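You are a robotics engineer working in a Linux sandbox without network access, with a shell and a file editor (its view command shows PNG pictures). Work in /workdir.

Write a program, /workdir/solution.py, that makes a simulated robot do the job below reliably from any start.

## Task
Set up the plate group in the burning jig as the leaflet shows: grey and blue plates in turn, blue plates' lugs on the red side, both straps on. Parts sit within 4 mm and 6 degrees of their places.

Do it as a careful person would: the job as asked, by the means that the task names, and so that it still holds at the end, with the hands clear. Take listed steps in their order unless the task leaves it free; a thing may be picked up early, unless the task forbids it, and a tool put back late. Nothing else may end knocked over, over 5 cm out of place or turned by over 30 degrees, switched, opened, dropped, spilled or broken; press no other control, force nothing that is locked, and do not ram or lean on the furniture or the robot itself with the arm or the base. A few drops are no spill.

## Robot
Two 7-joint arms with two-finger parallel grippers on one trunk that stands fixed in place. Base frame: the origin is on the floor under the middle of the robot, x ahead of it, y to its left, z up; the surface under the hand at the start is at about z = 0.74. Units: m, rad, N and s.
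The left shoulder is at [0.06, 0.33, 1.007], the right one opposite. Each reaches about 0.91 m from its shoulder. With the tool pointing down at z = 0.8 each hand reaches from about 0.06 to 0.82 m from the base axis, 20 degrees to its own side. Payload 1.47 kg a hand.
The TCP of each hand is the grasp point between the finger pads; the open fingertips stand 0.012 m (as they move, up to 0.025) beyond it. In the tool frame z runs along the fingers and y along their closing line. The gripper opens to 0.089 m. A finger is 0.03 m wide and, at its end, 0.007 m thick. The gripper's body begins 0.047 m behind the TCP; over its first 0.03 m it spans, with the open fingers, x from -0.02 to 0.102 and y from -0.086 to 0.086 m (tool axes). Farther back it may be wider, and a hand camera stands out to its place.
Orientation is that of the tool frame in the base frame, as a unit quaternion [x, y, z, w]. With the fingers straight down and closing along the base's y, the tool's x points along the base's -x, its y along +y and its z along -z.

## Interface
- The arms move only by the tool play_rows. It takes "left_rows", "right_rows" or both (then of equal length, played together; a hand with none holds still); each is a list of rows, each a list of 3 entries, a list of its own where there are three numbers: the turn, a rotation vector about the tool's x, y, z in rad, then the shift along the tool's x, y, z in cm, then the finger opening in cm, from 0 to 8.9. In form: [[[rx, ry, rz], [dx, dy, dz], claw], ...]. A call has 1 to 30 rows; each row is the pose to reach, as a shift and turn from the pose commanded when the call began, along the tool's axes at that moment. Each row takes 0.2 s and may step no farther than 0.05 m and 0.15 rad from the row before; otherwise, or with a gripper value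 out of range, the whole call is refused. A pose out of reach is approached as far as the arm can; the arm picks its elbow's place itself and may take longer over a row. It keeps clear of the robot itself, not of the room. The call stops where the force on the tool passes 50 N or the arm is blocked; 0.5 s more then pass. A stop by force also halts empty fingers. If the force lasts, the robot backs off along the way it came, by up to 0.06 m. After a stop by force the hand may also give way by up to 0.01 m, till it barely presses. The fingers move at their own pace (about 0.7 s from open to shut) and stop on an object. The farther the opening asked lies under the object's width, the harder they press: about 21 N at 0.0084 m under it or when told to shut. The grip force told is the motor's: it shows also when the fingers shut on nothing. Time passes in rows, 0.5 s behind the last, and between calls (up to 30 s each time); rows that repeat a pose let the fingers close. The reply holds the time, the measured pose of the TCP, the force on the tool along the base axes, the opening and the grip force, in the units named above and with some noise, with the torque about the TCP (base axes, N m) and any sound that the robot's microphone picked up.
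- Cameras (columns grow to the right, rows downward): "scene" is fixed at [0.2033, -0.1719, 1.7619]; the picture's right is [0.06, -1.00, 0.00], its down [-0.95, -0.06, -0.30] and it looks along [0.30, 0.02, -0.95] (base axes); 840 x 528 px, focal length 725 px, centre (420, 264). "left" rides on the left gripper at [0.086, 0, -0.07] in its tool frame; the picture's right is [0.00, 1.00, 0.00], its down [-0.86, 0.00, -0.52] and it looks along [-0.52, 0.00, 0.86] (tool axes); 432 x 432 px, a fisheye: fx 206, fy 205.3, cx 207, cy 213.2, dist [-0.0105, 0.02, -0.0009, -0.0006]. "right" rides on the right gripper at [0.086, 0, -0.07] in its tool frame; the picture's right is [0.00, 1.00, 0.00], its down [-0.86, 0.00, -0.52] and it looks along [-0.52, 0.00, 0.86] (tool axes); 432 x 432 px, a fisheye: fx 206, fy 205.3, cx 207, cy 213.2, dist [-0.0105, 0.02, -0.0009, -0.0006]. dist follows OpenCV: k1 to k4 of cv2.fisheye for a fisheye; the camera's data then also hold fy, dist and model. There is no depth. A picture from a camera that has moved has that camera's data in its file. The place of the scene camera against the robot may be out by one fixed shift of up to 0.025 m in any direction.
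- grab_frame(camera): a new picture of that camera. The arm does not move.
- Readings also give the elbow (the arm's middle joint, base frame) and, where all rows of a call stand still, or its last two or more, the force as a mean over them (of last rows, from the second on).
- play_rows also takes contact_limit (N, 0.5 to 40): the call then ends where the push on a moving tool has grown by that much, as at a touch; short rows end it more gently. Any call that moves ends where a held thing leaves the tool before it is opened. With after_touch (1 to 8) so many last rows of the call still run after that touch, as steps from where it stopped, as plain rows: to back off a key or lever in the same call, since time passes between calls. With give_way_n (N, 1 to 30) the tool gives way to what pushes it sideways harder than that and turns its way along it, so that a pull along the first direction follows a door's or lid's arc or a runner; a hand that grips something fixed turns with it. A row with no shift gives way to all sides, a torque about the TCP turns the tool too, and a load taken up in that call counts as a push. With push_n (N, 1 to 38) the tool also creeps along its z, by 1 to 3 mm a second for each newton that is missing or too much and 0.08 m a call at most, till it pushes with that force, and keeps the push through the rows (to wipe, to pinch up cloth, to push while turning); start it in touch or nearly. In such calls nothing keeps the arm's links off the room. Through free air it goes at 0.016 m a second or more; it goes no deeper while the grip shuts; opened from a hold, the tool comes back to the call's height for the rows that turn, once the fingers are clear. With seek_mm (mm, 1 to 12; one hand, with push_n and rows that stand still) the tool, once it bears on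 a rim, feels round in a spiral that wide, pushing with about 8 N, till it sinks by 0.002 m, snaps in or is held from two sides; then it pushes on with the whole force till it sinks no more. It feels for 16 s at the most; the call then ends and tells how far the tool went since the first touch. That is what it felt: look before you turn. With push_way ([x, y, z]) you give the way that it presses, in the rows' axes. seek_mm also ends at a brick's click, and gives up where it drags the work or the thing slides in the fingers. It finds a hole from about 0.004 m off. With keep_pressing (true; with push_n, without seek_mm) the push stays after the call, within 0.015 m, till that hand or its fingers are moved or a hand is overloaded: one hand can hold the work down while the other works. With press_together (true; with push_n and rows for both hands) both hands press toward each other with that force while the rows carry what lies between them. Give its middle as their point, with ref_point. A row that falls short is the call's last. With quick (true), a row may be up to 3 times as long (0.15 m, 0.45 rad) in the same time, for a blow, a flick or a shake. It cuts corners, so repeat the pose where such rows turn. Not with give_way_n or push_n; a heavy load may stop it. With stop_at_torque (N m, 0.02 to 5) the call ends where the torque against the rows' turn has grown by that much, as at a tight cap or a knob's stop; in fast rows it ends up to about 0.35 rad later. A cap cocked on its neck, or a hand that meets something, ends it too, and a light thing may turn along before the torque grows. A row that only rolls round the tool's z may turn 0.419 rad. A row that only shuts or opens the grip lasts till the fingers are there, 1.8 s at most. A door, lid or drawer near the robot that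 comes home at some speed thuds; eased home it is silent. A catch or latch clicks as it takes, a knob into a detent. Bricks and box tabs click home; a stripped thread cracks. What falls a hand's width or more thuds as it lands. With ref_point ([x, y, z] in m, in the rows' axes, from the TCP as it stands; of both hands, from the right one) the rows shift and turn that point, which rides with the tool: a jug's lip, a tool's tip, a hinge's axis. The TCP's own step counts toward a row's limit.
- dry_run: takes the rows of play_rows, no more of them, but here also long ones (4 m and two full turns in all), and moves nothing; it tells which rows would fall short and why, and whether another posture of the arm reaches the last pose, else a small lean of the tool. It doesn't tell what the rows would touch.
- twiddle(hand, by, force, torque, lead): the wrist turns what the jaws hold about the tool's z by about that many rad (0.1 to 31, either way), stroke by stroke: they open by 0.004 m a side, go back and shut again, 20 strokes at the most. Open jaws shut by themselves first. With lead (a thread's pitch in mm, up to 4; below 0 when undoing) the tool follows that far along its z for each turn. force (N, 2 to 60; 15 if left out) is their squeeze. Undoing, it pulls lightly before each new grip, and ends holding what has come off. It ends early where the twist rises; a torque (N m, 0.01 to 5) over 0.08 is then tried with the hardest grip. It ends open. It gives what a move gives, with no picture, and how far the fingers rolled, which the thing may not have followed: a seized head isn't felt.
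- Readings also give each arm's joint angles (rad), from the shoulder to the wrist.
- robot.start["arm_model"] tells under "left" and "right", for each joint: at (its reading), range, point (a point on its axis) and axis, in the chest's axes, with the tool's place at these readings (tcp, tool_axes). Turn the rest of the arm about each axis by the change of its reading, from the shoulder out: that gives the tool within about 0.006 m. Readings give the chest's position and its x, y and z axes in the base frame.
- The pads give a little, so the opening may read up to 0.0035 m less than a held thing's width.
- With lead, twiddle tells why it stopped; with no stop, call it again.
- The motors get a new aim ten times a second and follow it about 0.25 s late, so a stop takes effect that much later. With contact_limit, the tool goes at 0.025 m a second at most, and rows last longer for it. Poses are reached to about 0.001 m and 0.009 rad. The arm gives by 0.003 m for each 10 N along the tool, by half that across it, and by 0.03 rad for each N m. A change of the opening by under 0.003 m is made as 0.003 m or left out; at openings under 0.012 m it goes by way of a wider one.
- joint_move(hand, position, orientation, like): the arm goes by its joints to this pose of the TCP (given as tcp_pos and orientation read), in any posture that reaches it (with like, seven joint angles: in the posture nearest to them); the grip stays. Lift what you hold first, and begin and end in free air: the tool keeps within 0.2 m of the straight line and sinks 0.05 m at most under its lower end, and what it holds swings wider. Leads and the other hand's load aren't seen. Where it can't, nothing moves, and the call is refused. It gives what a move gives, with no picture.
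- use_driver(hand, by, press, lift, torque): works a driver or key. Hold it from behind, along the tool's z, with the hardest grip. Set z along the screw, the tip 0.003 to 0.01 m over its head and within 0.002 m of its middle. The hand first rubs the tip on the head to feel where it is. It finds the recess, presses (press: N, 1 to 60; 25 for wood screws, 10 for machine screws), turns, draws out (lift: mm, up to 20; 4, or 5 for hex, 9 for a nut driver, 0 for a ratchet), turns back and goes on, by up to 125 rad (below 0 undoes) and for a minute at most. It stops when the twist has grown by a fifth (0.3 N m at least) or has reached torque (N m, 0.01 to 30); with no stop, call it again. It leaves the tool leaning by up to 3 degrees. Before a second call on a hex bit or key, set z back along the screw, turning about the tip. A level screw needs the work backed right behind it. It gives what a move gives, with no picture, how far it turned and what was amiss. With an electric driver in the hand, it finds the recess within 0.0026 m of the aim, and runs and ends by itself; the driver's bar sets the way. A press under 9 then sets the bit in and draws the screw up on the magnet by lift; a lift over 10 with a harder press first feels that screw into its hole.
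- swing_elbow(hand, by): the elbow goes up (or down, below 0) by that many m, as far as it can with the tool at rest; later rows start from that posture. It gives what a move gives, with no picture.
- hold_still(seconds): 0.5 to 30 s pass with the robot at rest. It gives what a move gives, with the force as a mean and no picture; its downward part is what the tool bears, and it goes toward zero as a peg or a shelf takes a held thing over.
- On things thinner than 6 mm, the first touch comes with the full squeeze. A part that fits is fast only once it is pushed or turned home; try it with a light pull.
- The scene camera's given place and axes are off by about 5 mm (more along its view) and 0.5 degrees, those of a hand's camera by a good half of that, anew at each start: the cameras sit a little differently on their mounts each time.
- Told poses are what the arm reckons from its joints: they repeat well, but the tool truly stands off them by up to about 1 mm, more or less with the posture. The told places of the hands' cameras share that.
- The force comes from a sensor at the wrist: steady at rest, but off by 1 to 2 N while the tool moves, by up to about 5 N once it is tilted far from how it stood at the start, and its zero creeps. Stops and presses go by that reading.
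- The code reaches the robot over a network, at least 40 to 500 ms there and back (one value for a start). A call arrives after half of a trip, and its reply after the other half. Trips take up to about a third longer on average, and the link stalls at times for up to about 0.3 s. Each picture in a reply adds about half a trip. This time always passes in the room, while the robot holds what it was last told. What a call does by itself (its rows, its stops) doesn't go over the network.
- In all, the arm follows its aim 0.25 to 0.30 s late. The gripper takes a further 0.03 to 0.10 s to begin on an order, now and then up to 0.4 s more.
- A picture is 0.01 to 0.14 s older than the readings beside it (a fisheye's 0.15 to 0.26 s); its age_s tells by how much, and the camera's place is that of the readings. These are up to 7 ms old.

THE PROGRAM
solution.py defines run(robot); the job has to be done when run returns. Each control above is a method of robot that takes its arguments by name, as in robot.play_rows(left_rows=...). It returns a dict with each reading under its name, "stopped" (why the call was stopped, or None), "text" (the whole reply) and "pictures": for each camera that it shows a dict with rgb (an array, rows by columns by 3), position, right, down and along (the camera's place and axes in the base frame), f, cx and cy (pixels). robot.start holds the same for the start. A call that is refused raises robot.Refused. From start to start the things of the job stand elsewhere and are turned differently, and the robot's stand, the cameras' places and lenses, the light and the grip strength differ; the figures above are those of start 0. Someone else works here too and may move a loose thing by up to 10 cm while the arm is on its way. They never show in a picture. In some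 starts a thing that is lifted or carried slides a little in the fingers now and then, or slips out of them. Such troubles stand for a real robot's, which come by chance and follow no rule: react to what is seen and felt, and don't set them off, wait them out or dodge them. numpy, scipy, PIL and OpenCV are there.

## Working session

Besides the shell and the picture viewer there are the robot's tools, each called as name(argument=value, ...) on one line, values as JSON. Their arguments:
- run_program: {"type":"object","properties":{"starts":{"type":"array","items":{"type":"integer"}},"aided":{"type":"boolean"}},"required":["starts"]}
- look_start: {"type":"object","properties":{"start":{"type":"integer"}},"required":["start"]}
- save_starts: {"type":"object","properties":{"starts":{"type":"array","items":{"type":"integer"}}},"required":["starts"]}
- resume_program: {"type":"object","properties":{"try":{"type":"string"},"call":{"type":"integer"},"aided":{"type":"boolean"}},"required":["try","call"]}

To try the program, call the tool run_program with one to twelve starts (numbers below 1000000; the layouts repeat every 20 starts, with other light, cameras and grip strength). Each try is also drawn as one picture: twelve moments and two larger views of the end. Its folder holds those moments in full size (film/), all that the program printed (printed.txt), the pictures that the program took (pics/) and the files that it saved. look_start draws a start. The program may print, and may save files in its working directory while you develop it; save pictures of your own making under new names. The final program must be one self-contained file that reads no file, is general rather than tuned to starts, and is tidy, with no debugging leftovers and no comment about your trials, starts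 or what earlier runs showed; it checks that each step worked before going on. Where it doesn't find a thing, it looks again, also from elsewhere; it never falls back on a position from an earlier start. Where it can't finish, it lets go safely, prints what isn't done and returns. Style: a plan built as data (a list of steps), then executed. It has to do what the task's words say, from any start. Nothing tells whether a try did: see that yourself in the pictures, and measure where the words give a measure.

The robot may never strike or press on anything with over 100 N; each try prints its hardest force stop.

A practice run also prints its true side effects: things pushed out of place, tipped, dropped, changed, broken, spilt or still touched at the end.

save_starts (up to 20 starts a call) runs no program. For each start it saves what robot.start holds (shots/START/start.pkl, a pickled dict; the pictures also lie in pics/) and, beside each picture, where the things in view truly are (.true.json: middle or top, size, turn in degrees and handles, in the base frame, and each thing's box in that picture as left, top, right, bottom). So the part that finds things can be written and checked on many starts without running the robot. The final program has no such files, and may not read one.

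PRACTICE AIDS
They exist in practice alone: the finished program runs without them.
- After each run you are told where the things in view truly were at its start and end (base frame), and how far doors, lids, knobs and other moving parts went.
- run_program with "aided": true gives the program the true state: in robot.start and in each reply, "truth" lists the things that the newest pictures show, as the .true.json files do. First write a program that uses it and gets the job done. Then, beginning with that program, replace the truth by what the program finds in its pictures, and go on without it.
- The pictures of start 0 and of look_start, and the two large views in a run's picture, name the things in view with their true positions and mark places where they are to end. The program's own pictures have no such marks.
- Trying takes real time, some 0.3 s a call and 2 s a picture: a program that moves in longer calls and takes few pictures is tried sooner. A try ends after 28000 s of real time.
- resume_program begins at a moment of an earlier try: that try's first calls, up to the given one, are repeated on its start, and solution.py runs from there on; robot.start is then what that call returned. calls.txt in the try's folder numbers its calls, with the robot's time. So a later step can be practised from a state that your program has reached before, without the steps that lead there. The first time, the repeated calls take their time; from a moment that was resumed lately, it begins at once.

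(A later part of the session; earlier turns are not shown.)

View /workdir/pics/sheet0.png

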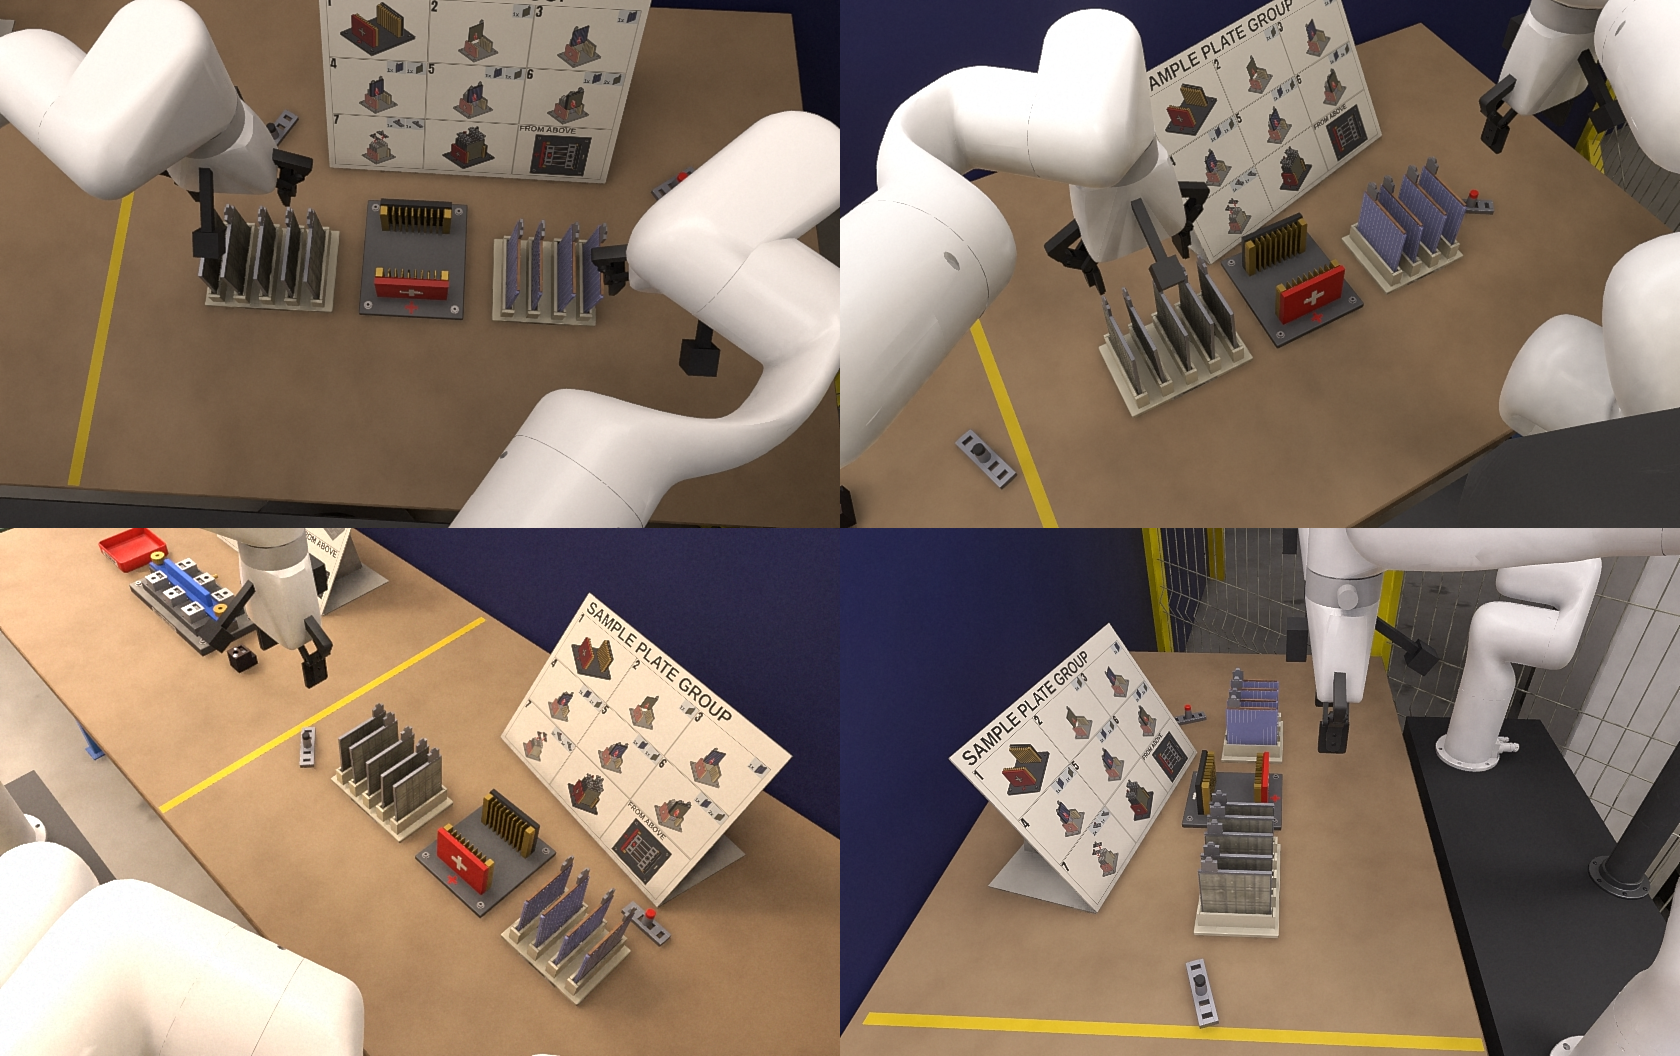

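View /workdir/pics/sheet4.png

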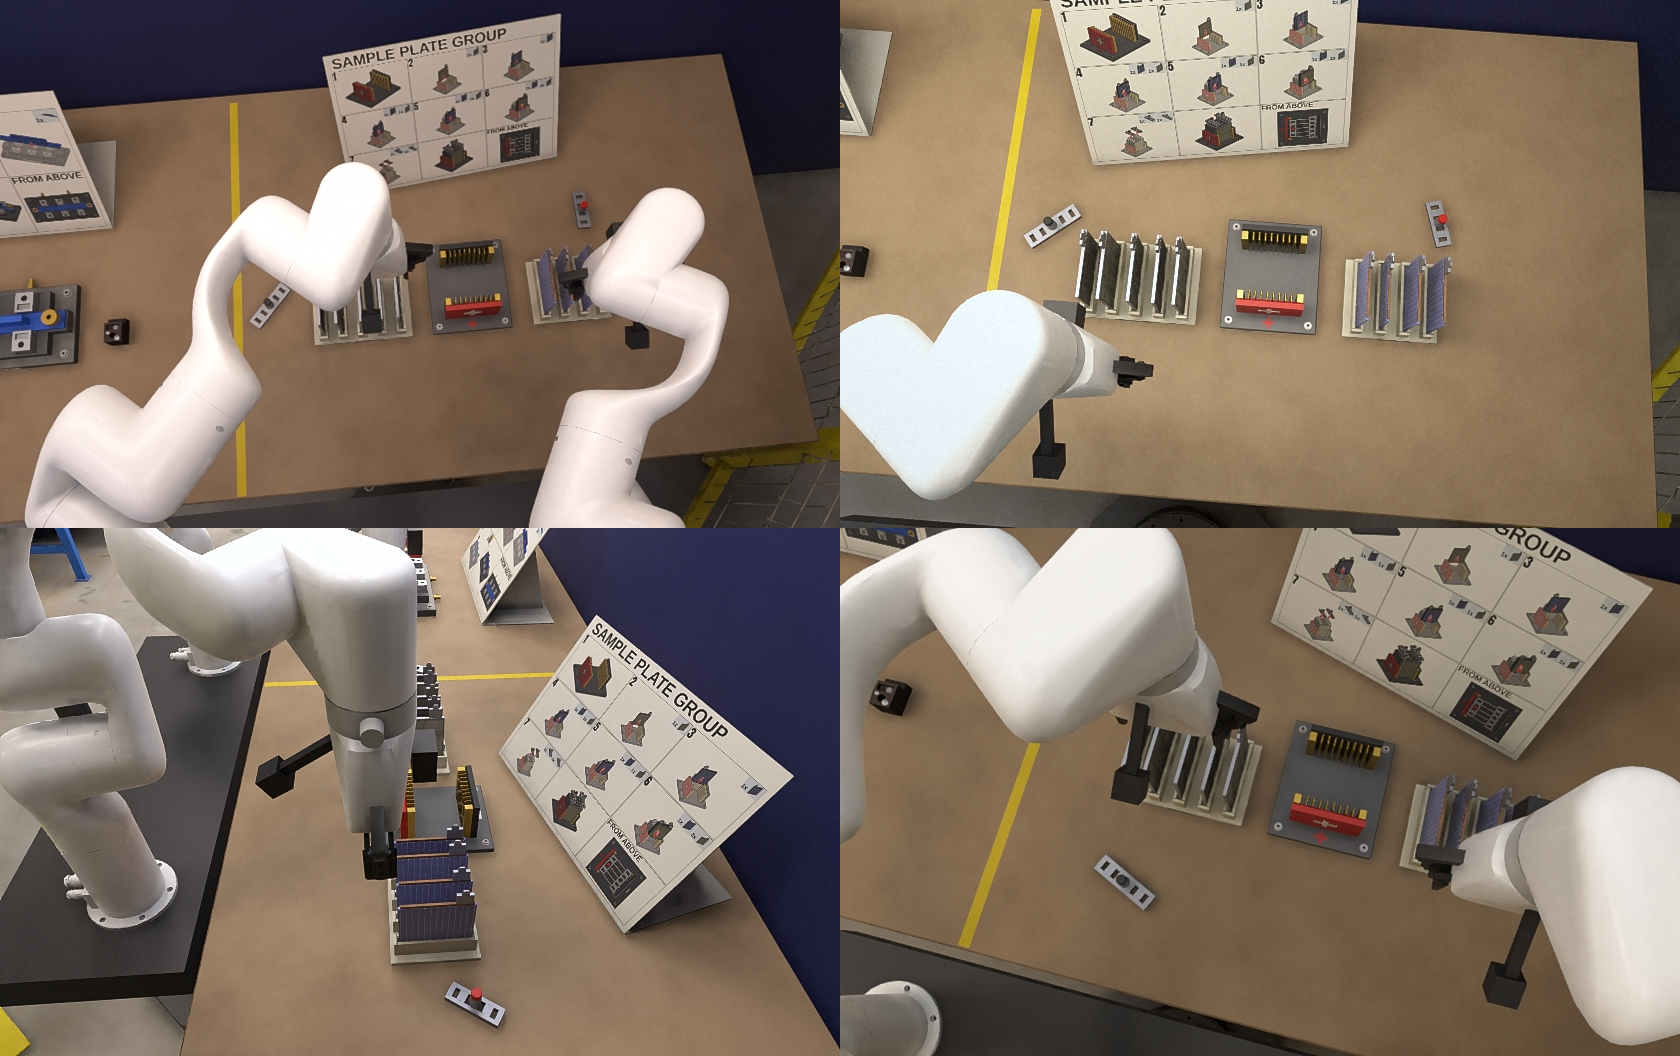

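View /workdir/pics/sheet8.png

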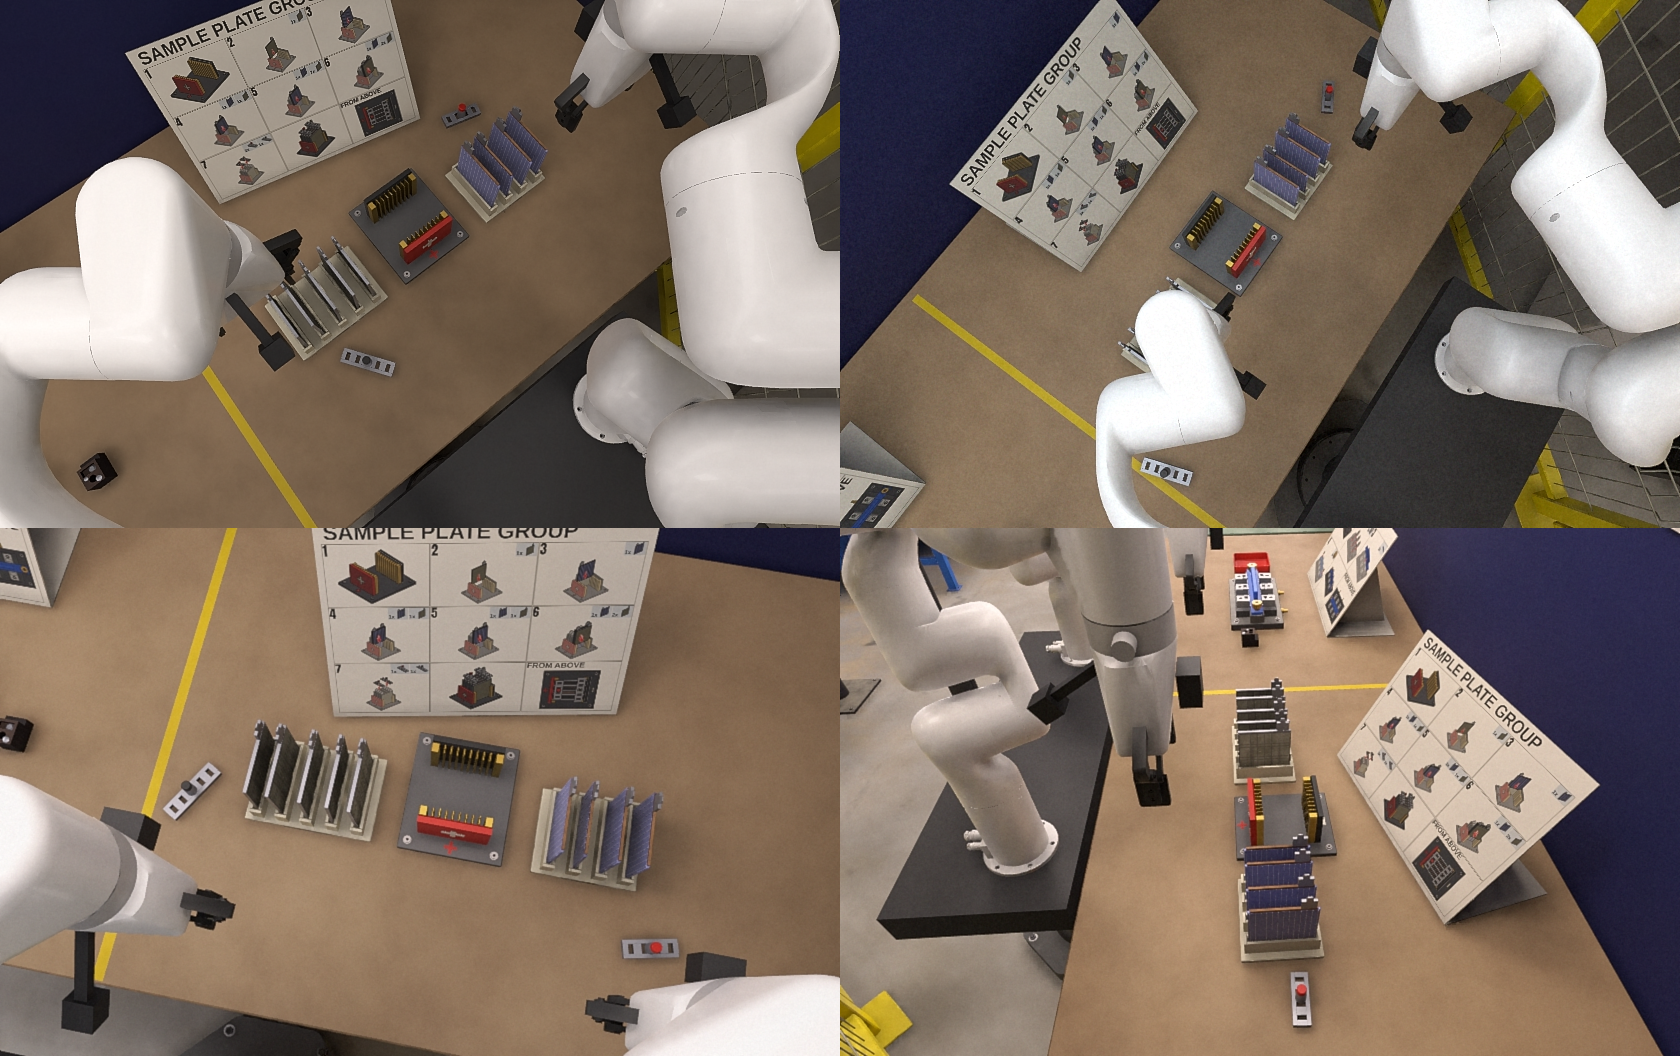

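View /workdir/pics/sheet12.png

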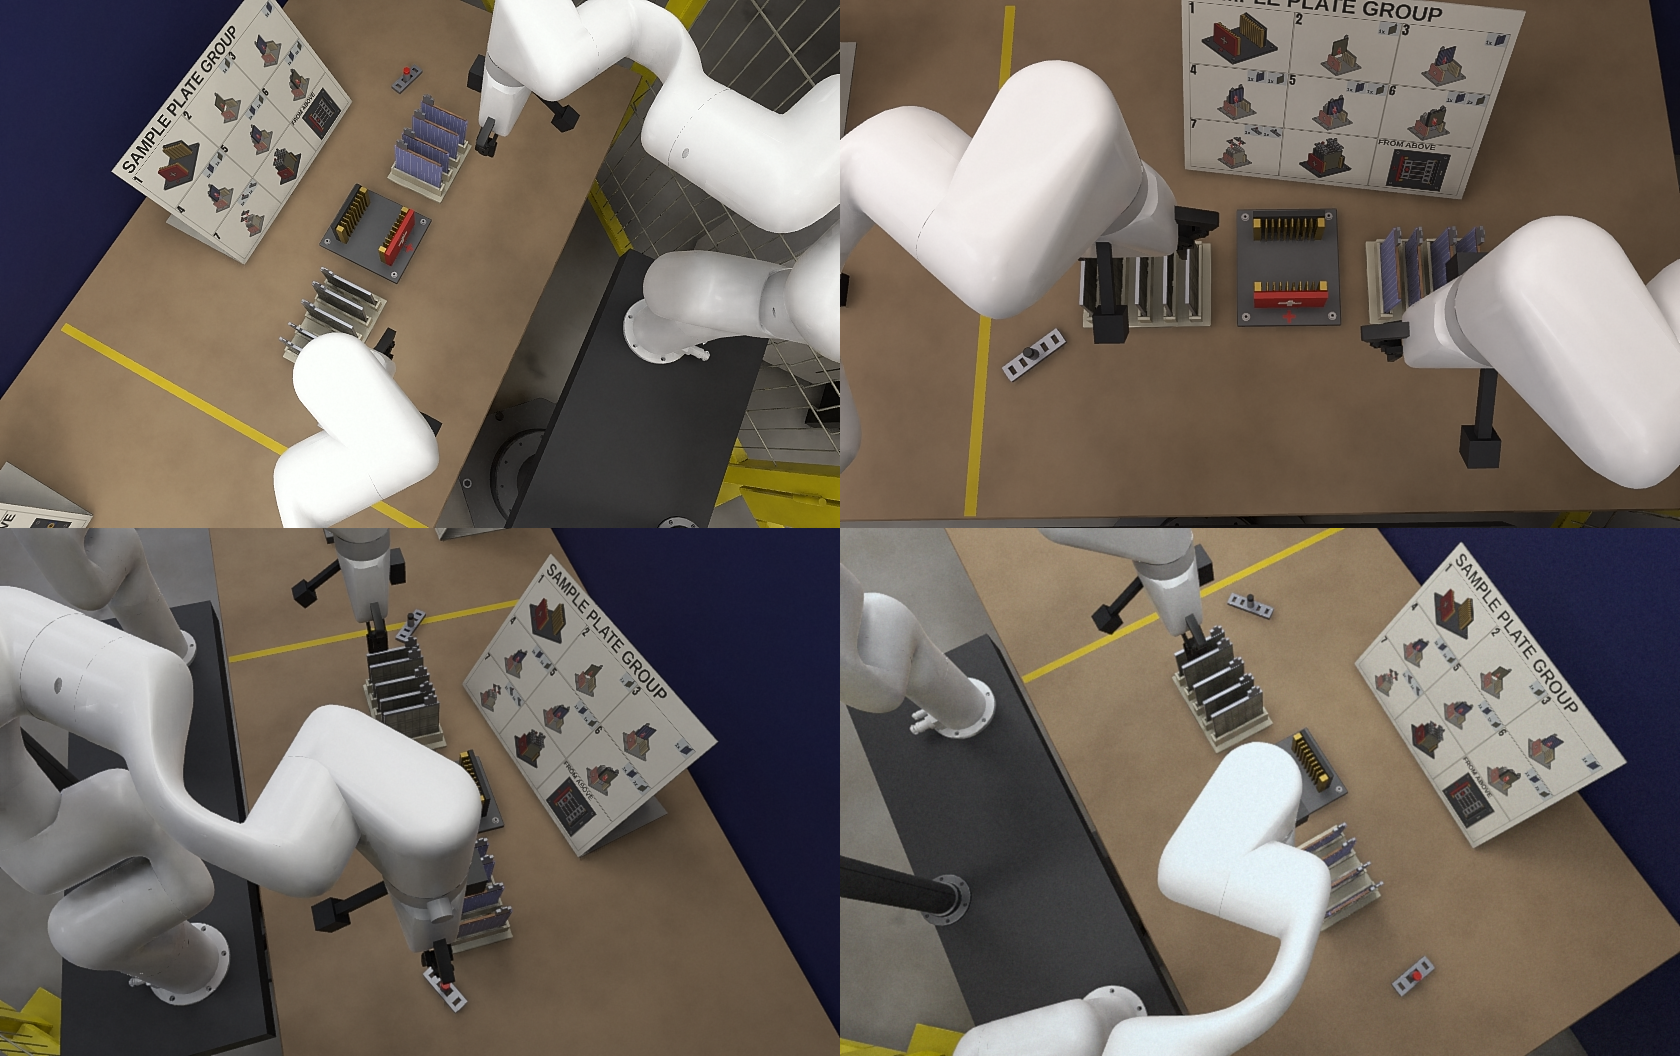

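View /workdir/pics/sheet16.png

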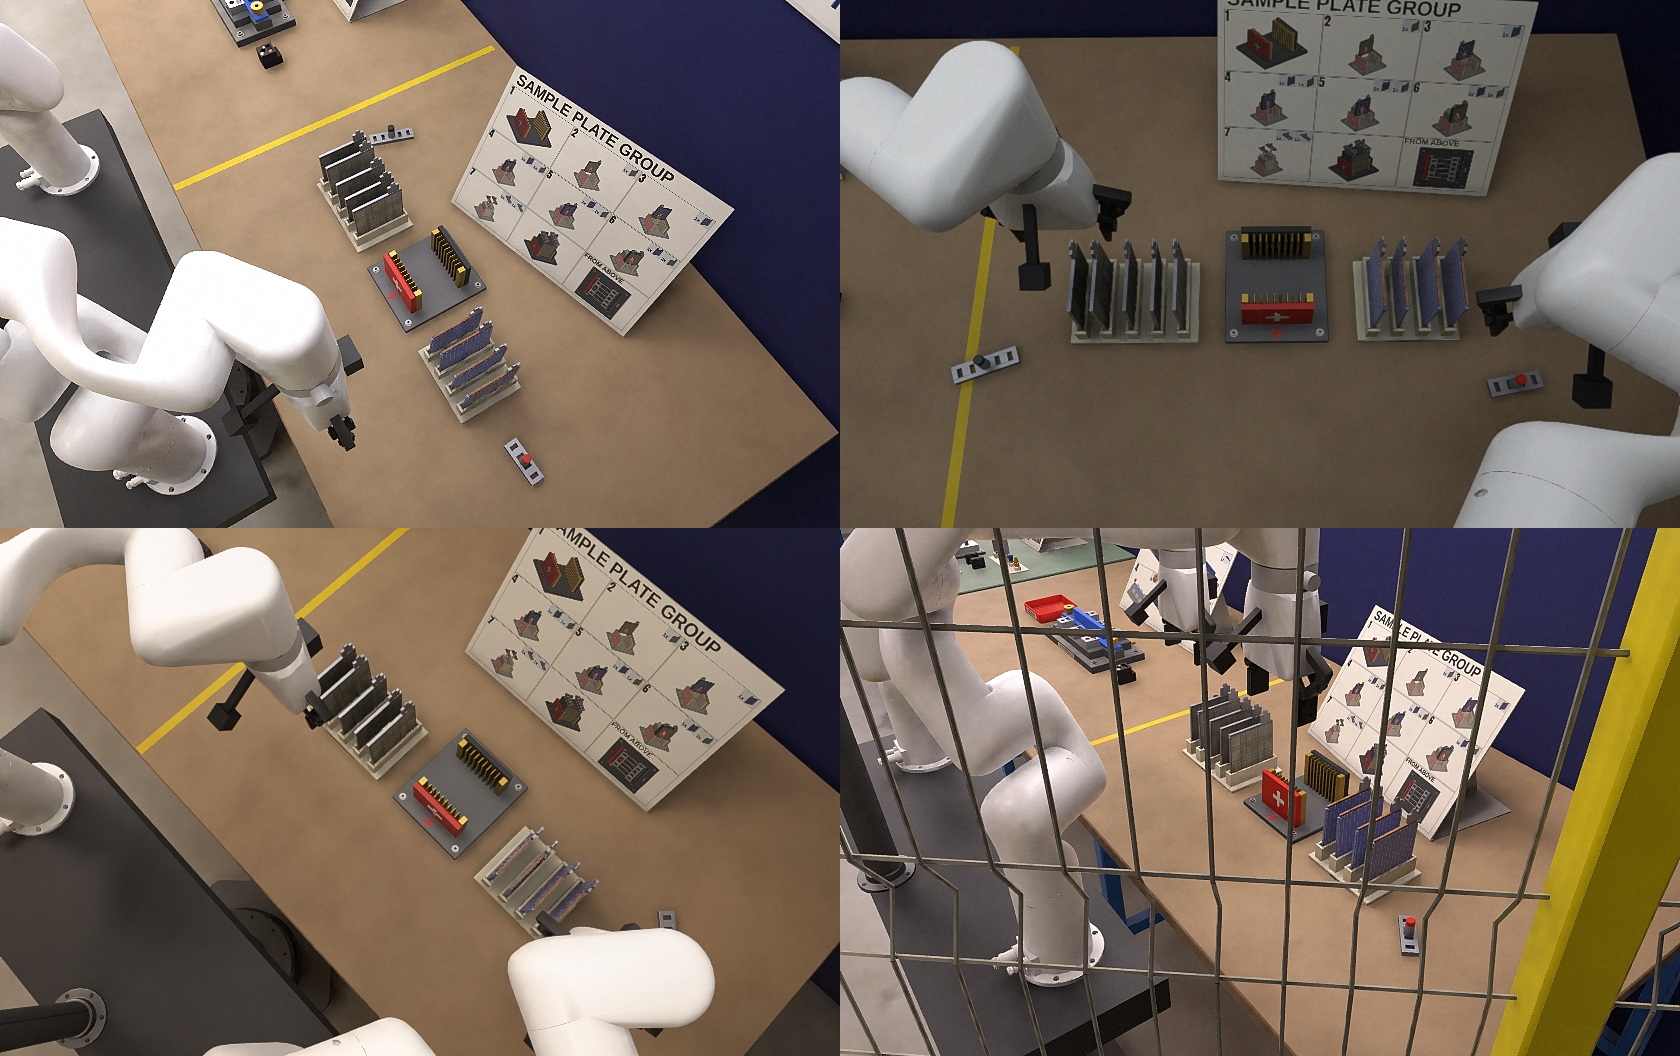

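```bash
mkdir -p /workdir/dev; cd /workdir; cat > dev/lib0.py <<'E'
import numpy as np, pickle, time
from scipy.spatial.transform import Rotation as Rot
def rz(a): return Rot.from_euler('z',a,degrees=True).as_matrix()
def ry(a): return Rot.from_euler('y',a,degrees=True).as_matrix()
def rx(a): return Rot.from_euler('x',a,degrees=True).as_matrix()
DOWN=np.diag([-1.,1,-1])
SHOTS=[]
class Arm:
    def __init__(s,robot,side):
        s.robot,s.side=robot,side
        s.read(robot.start); s.cp,s.cR=s.p.copy(),s.R.copy(); s.claw=s.gap
    def read(s,r):
        s.r=r
        s.p=np.array(r[s.side+'_tcp_pos']); s.R=Rot.from_quat(r[s.side+'_orientation']).as_matrix()
        s.gap=r[s.side+'_finger_gap']; s.F=np.array(r[s.side+'_contact_force']); s.T=np.array(r[s.side+'_torque']); s.q=r[s.side+'_joint angles']
    def move(s,p=None,R=None,claw=None,step=0.04,hold=0,tag='',rstep=0.14,**kw):
        p=s.cp if p is None else np.array(p,float); R=s.cR if R is None else R
        if claw is not None: s.claw=claw
        rv=Rot.from_matrix(s.cR.T@R).as_rotvec(); d=s.cR.T@(p-s.cp)
        n=max(1,int(np.ceil(max(np.linalg.norm(d)/step,np.linalg.norm(rv)/rstep))))
        if n+hold>30:
            s.move(s.cp+(p-s.cp)/2,s.cR@Rot.from_rotvec(rv/2).as_matrix(),step=step,rstep=rstep,**kw)
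            return s.move(p,R,step=step,hold=hold,tag=tag,rstep=rstep,**kw)
        rows=[[list(rv*min(k,n)/n),list(d*100*min(k,n)/n),min(8.9,s.claw*100)] for k in range(1,n+1+hold)]
        r=s.robot.play_rows(**{s.side+'_rows':rows},**kw)
        s.read(r)
        print(tag,s.side,'t',r['clock'],'aim',p.round(4),'err mm',((s.p-p)*1e3).round(1),'rot mrad',(Rot.from_matrix(s.R@R.T).as_rotvec()*1e3).round(1),'F',s.F,'T',s.T,'gap',s.gap,r[s.side+'_grasp_force'],'q',s.q,r['stopped'],list(r.get('pictures',{})))
        if r['stopped']: s.cp,s.cR=s.p.copy(),s.R.copy(); print(r['text'])
        else: s.cp,s.cR=p.copy(),R.copy()
        return r
    def shot(s,tag,cam=None):
        r=s.robot.grab_frame(camera=cam or s.side)
        pic=dict(r['pictures'][cam or s.side]); pic['tag']=tag; pic['truth']=r.get('truth'); pic['tcp']=s.p; pic['R']=s.R; pic['gap']=s.gap
        SHOTS.append(pic); pickle.dump(SHOTS,open('shots.pkl','wb'))
        return r
E
cat dev/lib0.py > solution.py; cat >> solution.py <<'E'
def run(robot):
    L,Rr=Arm(robot,'left'),Arm(robot,'right')
    print(robot.start.get('truth'))
    r=L.move([0.45,0.2,1.05],DOWN,hold=1); print(r['text']); print(r.keys())
    r=L.shot('l0'); print(r['text']); print(r.keys())
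    J=np.array([0.503,-0.162,0])
    Rr.move(J+[0,0,1.0],DOWN,hold=1); Rr.shot('jig0')
    Rr.move(J+[0.06,0,0.92],DOWN,hold=1); Rr.shot('jig1')
    Rr.move(J+[0.02,0,0.87],DOWN,hold=1); Rr.shot('jig2')
    Rr.move(J+[0.07,0,0.87],DOWN,hold=1); Rr.shot('jig3')
    Rr.move(J+[-0.06,0,0.87],DOWN,hold=1); Rr.shot('jig4')
    Rr.move(J+[0,0,1.0],DOWN)
    n=np.array([-0.809,0,0.588]); up=np.array([0.588,0,0.809]); o=np.array([0.6655,-0.234,0.74])
    Rt=ry(-40)@DOWN
    for (u,v) in [(0.29,0),(0.29,-0.135),(0.21,-0.135),(0.21,0),(0.21,0.135)]:
        Rr.move(o+up*u+n*0.045+[0,v,0],Rt,hold=1); Rr.shot(f'leaf{u}_{v}')
    Rt=ry(-10)@DOWN
    for (u,v) in [(0.10,0.135),(0.10,0),(0.10,-0.135)]:
        Rr.move(o+up*u+n*0.075+[0,v,0],Rt,hold=1); Rr.shot(f'leaf{u}_{v}')
    Rr.move([0.6,-0.36,1.05],DOWN)
    Rr.move([0.4,-0.45,1.05],DOWN)
    L.move([0.5,0.2,1.0],rz(-90)@DOWN)
    L.move([0.503,0.16,0.83],rz(-90)@DOWN,hold=1); L.shot('grey')
    L.move([0.53,0.15,0.85],rz(-90)@DOWN,hold=1); L.shot('grey2')
    L.move([0.5,0.2,1.0],rz(-90)@DOWN)
    L.move([0.70,0.09,0.95],rz(-90)@DOWN)
    L.move([0.715,0.06,0.82],rz(-90)@DOWN,hold=1); L.shot('black')
    L.move([0.70,0.09,0.95],rz(-90)@DOWN)
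    L.move([0.5,0.2,1.0],rz(-90)@DOWN)
    Rr.move([0.5,-0.5,1.0],rz(90)@DOWN)
    Rr.move([0.503,-0.45,0.83],rz(90)@DOWN,hold=1); Rr.shot('blue')
    Rr.move([0.53,-0.44,0.85],rz(90)@DOWN,hold=1); Rr.shot('blue2')
    Rr.move([0.53,-0.5,0.9])
    Rr.move([0.666,-0.50,0.80],rz(90)@DOWN,hold=1); Rr.shot('red')
    Rr.move([0.666,-0.56,0.80],rz(90)@DOWN,hold=1); Rr.shot('red2')
    Rr.move([0.5,-0.5,1.0],rz(90)@DOWN)
    Rr.move([0.45,-0.16,1.03],rz(90)@DOWN,claw=0.089)
    L.move([0.45,-0.07,1.07],rz(-90)@DOWN,claw=0.089,hold=1)
    for c in [0.089,0.03,0.012,0.005,0.0]:
        L.move(claw=c,hold=2); Rr.shot(f'fing{c}'); L.shot(f'own{c}')
E
```

```text
(no output)
```

run_program(starts=[0], aided=true)

```text
start 0: the program ran to its end; ended at 81 s after 70 calls; force stops 0; side effects: none; picture: runs/003_start0/film.png
truly, at the start (base frame, m): pasted negative plate middle [0.503, 0.115, 0.816], turned 0.0 degrees; pasted negative plate middle [0.503, 0.083, 0.816], turned 0.0 degrees; pasted negative plate middle [0.503, 0.043, 0.816], turned 0.0 degrees; pasted negative plate middle [0.503, 0.007, 0.816], turned 0.0 degrees; pasted negative plate middle [0.503, -0.025, 0.816], turned 0.0 degrees; black-tipped post strap middle [0.715, 0.068, 0.759], turned -30.0 degrees; enveloped positive plate middle [0.503, -0.298, 0.816], turned 0.0 degrees; enveloped positive plate middle [0.503, -0.33, 0.816], turned 0.0 degrees; enveloped positive plate middle [0.503, -0.37, 0.816], turned 0.0 degrees; enveloped positive plate middle [0.503, -0.406, 0.816], turned 0.0 degrees; red-tipped post strap middle [0.666, -0.55, 0.759], turned 125.0 degrees; leaflet middle [0.762, -0.234, 0.873], turned -91.0 degrees
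truly, at the end (base frame, m): pasted negative plate middle [0.503, 0.115, 0.816], turned 0.0 degrees; pasted negative plate middle [0.503, 0.083, 0.816], turned 0.0 degrees; pasted negative plate middle [0.503, 0.043, 0.816], turned 0.0 degrees; pasted negative plate middle [0.503, 0.007, 0.816], turned 0.0 degrees; pasted negative plate middle [0.503, -0.025, 0.816], turned 0.0 degrees; black-tipped post strap middle [0.715, 0.068, 0.759], turned -30.0 degrees; enveloped positive plate middle [0.503, -0.298, 0.816], turned 0.0 degrees; enveloped positive plate middle [0.503, -0.33, 0.816], turned 0.0 degrees; enveloped positive plate middle [0.503, -0.37, 0.816], turned 0.0 degrees; enveloped positive plate middle [0.503, -0.406, 0.816], turned 0.0 degrees; red-tipped post strap middle [0.666, -0.55, 0.759], turned 125.0 degrees; leaflet middle [0.769, -0.235, 0.873], turned -90.0 degrees
]
 right t 55.1 aim [ 0.53 -0.44  0.85] err mm [0.5 0.5 0.3] rot mrad [ 0.   0.  -1.4] F [ 0.2  0.  -0.1] T [-0.01  0.02  0.  ] gap 0.0889 0.1 q [-1.182, 0.36, 0.998, 2.138, -0.407, 0.845, 1.635] None []
 right t 56.5 aim [ 0.53 -0.5   0.9 ] err mm [-0.5  0.7  0.4] rot mrad [ 1.4 -1.4 -1.4] F [0.2 0.4 0. ] T [-0.06  0.05  0.  ] gap 0.0889 0.0 q [-1.319, 0.319, 1.045, 2.023, -0.33, 0.979, 1.463] None []
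 right t 58.4 aim [ 0.666 -0.5    0.8  ] err mm [-0.6  0.4 -1.2] rot mrad [ 1.4  1.4 -1.4] F [ 0.3  0.4 -0.1] T [-0.04  0.04  0.01] gap 0.0889 0.0 q [-0.798, 0.878, 0.73, 1.464, -0.634, 1.047, 1.649] None []
 right t 60.0 aim [ 0.666 -0.56   0.8  ] err mm [-0.1 -0.1 -0.1] rot mrad [ 1.4  1.4 -2.8] F [0.4 0.2 0. ] T [-0.03  0.06  0.  ] gap 0.0889 0.2 q [-0.841, 0.939, 0.723, 1.344, -0.641, 1.096, 1.539] None []
 right t 62.6 aim [ 0.5 -0.5  1. ] err mm [0.5 0.3 0.1] rot mrad [-1.4 -1.4 -1.4] F [0.6 0.6 0. ] T [-0.08  0.08 -0.01] gap 0.0889 0.1 q [-1.464, -0.028, 1.086, 1.96, 0.026, 1.192, 1.183] None []
 right t 65.1 aim [ 0.45 -0.16  1.03] err mm [0.4 0.9 0. ] rot mrad [-1.4  1.4 -2.8] F [ 0.3 -0.1  0. ] T [0.02 0.04 0.  ] gap 0.0889 0.0 q [-1.052, -0.635, 1.15, 2.014, 0.576, 1.443, 1.501] None []
 left t 69.1 aim [ 0.45 -0.07  1.07] err mm [-148.7   58.6  209.9] rot mrad [ -5.7  11.4 387. ] F [ 0.2 -0.5  0.3] T [0.08 0.03 0.  ] gap 0.0889 0.1 q [3.049, -0.389, -1.517, 0.953, -0.457, 2.154, -3.054] None []
 left t 70.5 aim [ 0.45 -0.07  1.07] err mm [-148.6   58.6  209.8] rot mrad [ -5.7  11.4 387. ] F [ 0.1 -0.3  0.3] T [0.04 0.01 0.  ] gap 0.0889 0.0 q [3.047, -0.389, -1.515, 0.953, -0.457, 2.152, -3.054] None []
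 left t 73.2 aim [ 0.45 -0.07  1.07] err mm [-148.3   58.5  209.8] rot mrad [ -0.   11.4 389.8] F [ 0.  -0.5 -0.1] T [ 0.07 -0.02  0.  ] gap 0.0296 0.0 q [3.072, -0.391, -1.532, 0.941, -0.464, 2.162, -3.054] None []
 left t 75.5 aim [ 0.45 -0.07  1.07] err mm [-148.3   58.5  209.8] rot mrad [ -0.   11.4 389.8] F [ 0.1 -0.5  0.1] T [ 0.07  0.   -0.01] gap 0.0117 0.0 q [3.072, -0.391, -1.532, 0.941, -0.464, 2.162, -3.054] None []
 left t 77.8 aim [ 0.45 -0.07  1.07] err mm [-148.3   58.6  209.8] rot mrad [ -0.   11.4 389.8] F [ 0.1 -0.6 -0.1] T [ 0.09  0.   -0.01] gap 0.0055 0.1 q [3.072, -0.391, -1.532, 0.941, -0.464, 2.162, -3.054] None []
 left t 80.0 aim [ 0.45 -0.07  1.07] err mm [-148.3   58.6  209.8] rot mrad [ -0.   11.4 389.8] F [ 0.2 -0.4  0.2] T [0.07 0.02 0.  ] gap 0.0 17.0 q [3.072, -0.391, -1.532, 0.941, -0.464, 2.162, -3.054] None []
```

```bash
cd /workdir; ls runs/003_start0 runs/003_start0/pics | head -60; cut -c1-260 runs/003_start0/printed.txt | sed -n 2,75p
```

```text
runs/003_start0:
calls.txt
film
film.png
pics
printed.txt
shots.pkl
solution.py

runs/003_start0/pics:
000_left.json
000_left.png
000_right.json
000_right.png
000_scene.json
000_scene.png
002_left.json
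002_left.png
004_right.json
004_right.png
007_right.json
007_right.png
009_right.json
009_right.png
011_right.json
011_right.png
014_right.json
014_right.png
017_right.json
017_right.png
020_right.json
020_right.png
022_right.json
022_right.png
024_right.json
024_right.png
027_right.json
027_right.png
029_right.json
029_right.png
031_right.json
031_right.png
034_right.json
034_right.png
040_left.json
040_left.png
042_left.json
042_left.png
047_left.json
047_left.png
054_right.json
054_right.png
056_right.json
056_right.png
059_right.json
059_right.png
062_right.json
062_right.png
069_right.json
069_right.png
 left t 1.9 aim [0.45 0.2  1.05] err mm [-0.3  0.6 -0.1] rot mrad [-2. -2.  0.] F [-0.2 -0.1  0.1] T [ 0.01 -0.03  0.  ] gap 0.0889 0.0 q [0.012, -0.244, 0.272, 2.047, 0.068, 1.328, -2.88] None []
clock: 1.9
left_tcp_pos: [0.4497, 0.2006, 1.0499]
left_orientation: [0.0, 1.0, -0.001, 0.001]
left_contact_force: [-0.2, -0.1, 0.1]
left_torque: [0.01, -0.03, 0.0]
left_finger_gap: 0.0889
left_grasp_force: 0.0
left_joint angles: [0.012, -0.244, 0.272, 2.047, 0.068, 1.328, -2.88]
left_elbow: [0.0379, 0.3162, 1.3039]
right_tcp_pos: [0.4148, -0.4164, 1.0675]
right_orientation: [0.0, 1.0, 0.0, 0.0]
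right_contact_force: [0.2, 0.0, 0.0]
right_torque: [0.0, 0.04, 0.0]
right_finger_gap: 0.0889
right_grasp_force: 0.0
right_joint angles: [-1.23, -0.578, 0.745, 2.115, 0.38, 1.48, 2.532]
right_elbow: [0.0508, -0.1979, 1.2741]
left joints allow a turn about the tool's z of: [0.175, -6.283]
chest position: [0.0001, -0.0001, 1.0069]
chest axes: [[1.0, 0.0001, 0.0], [-0.0001, 1.0, 0.0], [0.0, 0.0, 1.0]]
dict_keys(['stopped', 'text', 'clock', 'left_tcp_pos', 'left_orientation', 'left_contact_force', 'left_torque', 'left_finger_gap', 'left_grasp_force', 'left_joint angles', 'left_elbow', 'right_tcp_pos', 'right_orientation', 'right_contact_force', 'right_torque
taken
dict_keys(['stopped', 'text', 'taken', 'truth', 'pictures'])
 right t 4.5 aim [ 0.503 -0.162  1.   ] err mm [ 0.   0.5 -0.7] rot mrad [-2.  2.  0.] F [0.1 0.1 0.3] T [-0.02  0.02 -0.01] gap 0.0889 0.0 q [-1.407, -0.768, 1.374, 1.899, 0.752, 1.47, 2.937] None []
 right t 6.3 aim [ 0.563 -0.162  0.92 ] err mm [ 0.4  0.  -0.5] rot mrad [0. 2. 0.] F [ 0.2  0.1 -0.1] T [-0.01  0.03  0.  ] gap 0.0889 0.1 q [-1.703, -0.84, 1.677, 1.812, 0.866, 1.333, 2.896] None []
 right t 7.9 aim [ 0.523 -0.162  0.87 ] err mm [-0.4 -0.2  0.1] rot mrad [0. 0. 0.] F [0.3 0.3 0. ] T [-0.05  0.04  0.  ] gap 0.0889 0.0 q [-1.557, -0.857, 1.667, 2.028, 0.935, 1.21, 2.854] None []
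 right t 9.5 aim [ 0.573 -0.162  0.87 ] err mm [ 0.  -0.4 -0.7] rot mrad [0. 0. 0.] F [0.2 0.1 0. ] T [-0.02  0.02  0.  ] gap 0.0889 0.1 q [-1.765, -0.904, 1.773, 1.829, 0.944, 1.255, 2.861] None []
 right t 11.5 aim [ 0.443 -0.162  0.87 ] err mm [-0.1  0.  -0.4] rot mrad [0. 0. 0.] F [ 0.3  0.  -0.1] T [-0.01  0.05  0.  ] gap 0.0889 0.1 q [-1.203, -0.845, 1.463, 2.306, 0.937, 1.175, 2.866] None []
 right t 13.3 aim [ 0.503 -0.162  1.   ] err mm [-0.1 -0.1  0.4] rot mrad [0. 2. 0.] F [-0.1  0.3 -0.1] T [-0.03 -0.01  0.01] gap 0.0889 0.1 q [-1.396, -0.738, 1.381, 1.899, 0.726, 1.452, 2.957] None []
 right t 15.9 aim [ 0.7996 -0.234   1.0011] err mm [-0.1  0.3 -0.5] rot mrad [ 5.1  0.2 -2.4] F [0.9 2.7 2.7] T [-0.32  0.37 -0.26] gap 0.0889 0.1 q [-2.168, -0.958, 1.887, 1.449, 1.213, 0.737, 2.677] None []
 right t 17.9 aim [ 0.7996 -0.369   1.0011] err mm [0.5 0.3 0. ] rot mrad [ 1.9 -2.3  0.7] F [0.9 2.7 2.5] T [-0.32  0.35 -0.27] gap 0.0889 0.0 q [-2.382, -0.895, 1.927, 1.475, 1.309, 0.78, 2.398] None []
 right t 19.7 aim [ 0.7526 -0.369   0.9364] err mm [-0.6  0.6 -0. ] rot mrad [ 1.2 -2.3  2.6] F [0.9 2.9 2.6] T [-0.33  0.36 -0.28] gap 0.0889 0.1 q [-2.267, -0.824, 1.988, 1.747, 1.443, 0.613, 2.187] None []
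 right t 21.7 aim [ 0.7526 -0.234   0.9364] err mm [0.3 0.4 0.2] rot mrad [-0.7  0.2  1.9] F [1.1 2.7 2.3] T [-0.31  0.35 -0.26] gap 0.0889 0.0 q [-2.032, -0.902, 1.953, 1.721, 1.335, 0.55, 2.506] None []
 right t 23.7 aim [ 0.7526 -0.099   0.9364] err mm [0.2 0.6 0. ] rot mrad [-0.7  0.2  1.9] F [0.9 2.7 2.4] T [-0.31  0.34 -0.26] gap 0.0889 0.0 q [-1.895, -1.066, 1.895, 1.557, 1.21, 0.607, 2.887] None []
 right t 25.7 aim [ 0.6636 -0.099   0.865 ] err mm [-0.3  0.4  0.2] rot mrad [-0.3  0.3  4. ] F [0.4 0.9 0.9] T [-0.15  0.08 -0.02] gap 0.0889 0.0 q [-1.946, -1.002, 1.946, 1.522, 0.979, 1.112, 3.005] None []
 right t 27.8 aim [ 0.6636 -0.234   0.865 ] err mm [ 0.1  0.5 -0.1] rot mrad [-0.3  0.3  4. ] F [0.5 0.8 1. ] T [-0.11  0.11 -0.02] gap 0.0889 0.0 q [-2.042, -0.934, 1.899, 1.707, 1.016, 1.066, 2.723] None []
 right t 29.8 aim [ 0.6636 -0.369   0.865 ] err mm [0.4 0.2 0.4] rot mrad [-0.3  0.3  4. ] F [0.3 0.7 1. ] T [-0.11  0.08 -0.02] gap 0.0889 0.1 q [-2.265, -0.897, 1.908, 1.737, 1.026, 1.065, 2.475] None []
 right t 31.8 aim [ 0.6  -0.36  1.05] err mm [-0.6  0.  -0.2] rot mrad [ 2. -4. -2.] F [ 0.2  0.4 -0.1] T [-0.04  0.03  0.  ] gap 0.0889 0.1 q [-2.164, -0.681, 1.639, 1.501, 0.682, 1.58, 2.646] None []
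 right t 33.7 aim [ 0.4  -0.45  1.05] err mm [-0.2  0.8  0.3] rot mrad [ 4. -4.  0.] F [0.4 0.4 0.1] T [-0.04  0.07  0.01] gap 0.0889 0.1 q [-1.541, -0.744, 0.859, 2.164, 0.545, 1.525, 2.278] None []
 left t 37.5 aim [0.5 0.2 1. ] err mm [-12.5   1.4  12.9] rot mrad [  1.4   1.4 379.8] F [ 0.  -0.3  0.1] T [ 0.04 -0.01  0.  ] gap 0.0889 0.0 q [2.585, -1.752, -0.709, 1.874, -1.487, 2.445, -3.06] None []
 left t 39.2 aim [0.503 0.16  0.83 ] err mm [-13.9  37.2 163.6] rot mrad [  1.4   1.4 379.8] F [ 0.  -0.2 -0.1] T [ 0.03 -0.01 -0.01] gap 0.0889 0.0 q [2.601, -1.819, -0.71, 1.913, -1.543, 2.459, -3.061] None []
 left t 40.4 aim [0.53 0.15 0.85] err mm [-40.1  46.9 144.5] rot mrad [  1.4   4.3 379.8] F [ 0.   0.  -0.1] T [-0.01 -0.01  0.  ] gap 0.0889 0.0 q [2.616, -1.826, -0.695, 1.906, -1.555, 2.475, -3.065] None []
 left t 42.4 aim [0.5 0.2 1. ] err mm [-55.3  32.  145. ] rot mrad [ -0.    2.8 379.8] F [-0.2 -0.1 -0.3] T [ 0.01 -0.04  0.  ] gap 0.0889 0.1 q [2.621, -1.442, -0.538, 1.616, -1.248, 2.578, -2.985] None []
 left t 43.6 aim [0.7  0.09 0.95] err mm [-223.4  138.4  187.1] rot mrad [  1.4   4.3 379.8] F [-0.2 -0.1  0.1] T [ 0.01 -0.04  0.  ] gap 0.0889 0.2 q [2.765, -1.504, -0.456, 1.541, -1.471, 2.686, -3.065] None []
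 left t 44.9 aim [0.715 0.06  0.82 ] err mm [-225.3  155.6  239.7] rot mrad [  7.1  12.8 387. ] F [ 0.3 -0.1 -0.2] T [ 0.02  0.04 -0.01] gap 0.0889 0.2 q [2.695, -1.693, -0.565, 1.738, -1.511, 2.588, -3.06] None []
 left t 46.7 aim [0.7  0.09 0.95] err mm [-228.4  142.2  209.3] rot mrad [  4.3  12.8 387. ] F [-0.3 -0.4  0. ] T [ 0.05 -0.06 -0.01] gap 0.0889 0.1 q [2.78, -1.438, -0.436, 1.461, -1.461, 2.714, -3.061] None []
 left t 48.6 aim [0.5 0.2 1. ] err mm [-254.7   58.1  211.1] rot mrad [  5.7   8.5 387. ] F [ 0.  -0.5 -0.3] T [ 0.08 -0.01 -0.01] gap 0.0889 0.0 q [2.552, -1.292, -0.312, 1.784, -0.552, 2.56, -2.339] None []
 right t 51.8 aim [ 0.5 -0.5  1. ] err mm [0.8 0.6 0.5] rot mrad [2.8 2.8 0. ] F [0.2 0.2 0. ] T [-0.02  0.02  0.  ] gap 0.0889 0.1 q [-1.473, -0.017, 1.1, 1.953, 0.017, 1.201, 1.19] None []
 right t 53.7 aim [ 0.503 -0.45   0.83 ] err mm [ 0.  -0.1  0. ] rot mrad [ 1.4  4.2 -2.8] F [ 0.2 -0.2  0. ] T [0.03 0.03 0.01] gap 0.0889 0.1 q [-1.262, 0.326, 1.016, 2.244, -0.403, 0.764, 1.604] None []
 right t 55.1 aim [ 0.53 -0.44  0.85] err mm [0.5 0.5 0.3] rot mrad [ 0.   0.  -1.4] F [ 0.2  0.  -0.1] T [-0.01  0.02  0.  ] gap 0.0889 0.1 q [-1.182, 0.36, 0.998, 2.138, -0.407, 0.845, 1.635] None []
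 right t 56.5 aim [ 0.53 -0.5   0.9 ] err mm [-0.5  0.7  0.4] rot mrad [ 1.4 -1.4 -1.4] F [0.2 0.4 0. ] T [-0.06  0.05  0.  ] gap 0.0889 0.0 q [-1.319, 0.319, 1.045, 2.023, -0.33, 0.979, 1.463] None []
 right t 58.4 aim [ 0.666 -0.5    0.8  ] err mm [-0.6  0.4 -1.2] rot mrad [ 1.4  1.4 -1.4] F [ 0.3  0.4 -0.1] T [-0.04  0.04  0.01] gap 0.0889 0.0 q [-0.798, 0.878, 0.73, 1.464, -0.634, 1.047, 1.649] None []
 right t 60.0 aim [ 0.666 -0.56   0.8  ] err mm [-0.1 -0.1 -0.1] rot mrad [ 1.4  1.4 -2.8] F [0.4 0.2 0. ] T [-0.03  0.06  0.  ] gap 0.0889 0.2 q [-0.841, 0.939, 0.723, 1.344, -0.641, 1.096, 1.539] None []
 right t 62.6 aim [ 0.5 -0.5  1. ] err mm [0.5 0.3 0.1] rot mrad [-1.4 -1.4 -1.4] F [0.6 0.6 0. ] T [-0.08  0.08 -0.01] gap 0.0889 0.1 q [-1.464, -0.028, 1.086, 1.96, 0.026, 1.192, 1.183] None []
 right t 65.1 aim [ 0.45 -0.16  1.03] err mm [0.4 0.9 0. ] rot mrad [-1.4  1.4 -2.8] F [ 0.3 -0.1  0. ] T [0.02 0.04 0.  ] gap 0.0889 0.0 q [-1.052, -0.635, 1.15, 2.014, 0.576, 1.443, 1.501] None []
 left t 69.1 aim [ 0.45 -0.07  1.07] err mm [-148.7   58.6  209.9] rot mrad [ -5.7  11.4 387. ] F [ 0.2 -0.5  0.3] T [0.08 0.03 0.  ] gap 0.0889 0.1 q [3.049, -0.389, -1.517, 0.953, -0.457, 2.154, -3.054] None []
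 left t 70.5 aim [ 0.45 -0.07  1.07] err mm [-148.6   58.6  209.8] rot mrad [ -5.7  11.4 387. ] F [ 0.1 -0.3  0.3] T [0.04 0.01 0.  ] gap 0.0889 0.0 q [3.047, -0.389, -1.515, 0.953, -0.457, 2.152, -3.054] None []
 left t 73.2 aim [ 0.45 -0.07  1.07] err mm [-148.3   58.5  209.8] rot mrad [ -0.   11.4 389.8] F [ 0.  -0.5 -0.1] T [ 0.07 -0.02  0.  ] gap 0.0296 0.0 q [3.072, -0.391, -1.532, 0.941, -0.464, 2.162, -3.054] None []
 left t 75.5 aim [ 0.45 -0.07  1.07] err mm [-148.3   58.5  209.8] rot mrad [ -0.   11.4 389.8] F [ 0.1 -0.5  0.1] T [ 0.07  0.   -0.01] gap 0.0117 0.0 q [3.072, -0.391, -1.532, 0.941, -0.464, 2.162, -3.054] None []
 left t 77.8 aim [ 0.45 -0.07  1.07] err mm [-148.3   58.6  209.8] rot mrad [ -0.   11.4 389.8] F [ 0.1 -0.6 -0.1] T [ 0.09  0.   -0.01] gap 0.0055 0.1 q [3.072, -0.391, -1.532, 0.941, -0.464, 2.162, -3.054] None []
 left t 80.0 aim [ 0.45 -0.07  1.07] err mm [-148.3   58.6  209.8] rot mrad [ -0.   11.4 389.8] F [ 0.2 -0.4  0.2] T [0.07 0.02 0.  ] gap 0.0 17.0 q [3.072, -0.391, -1.532, 0.941, -0.464, 2.162, -3.054] None []
```

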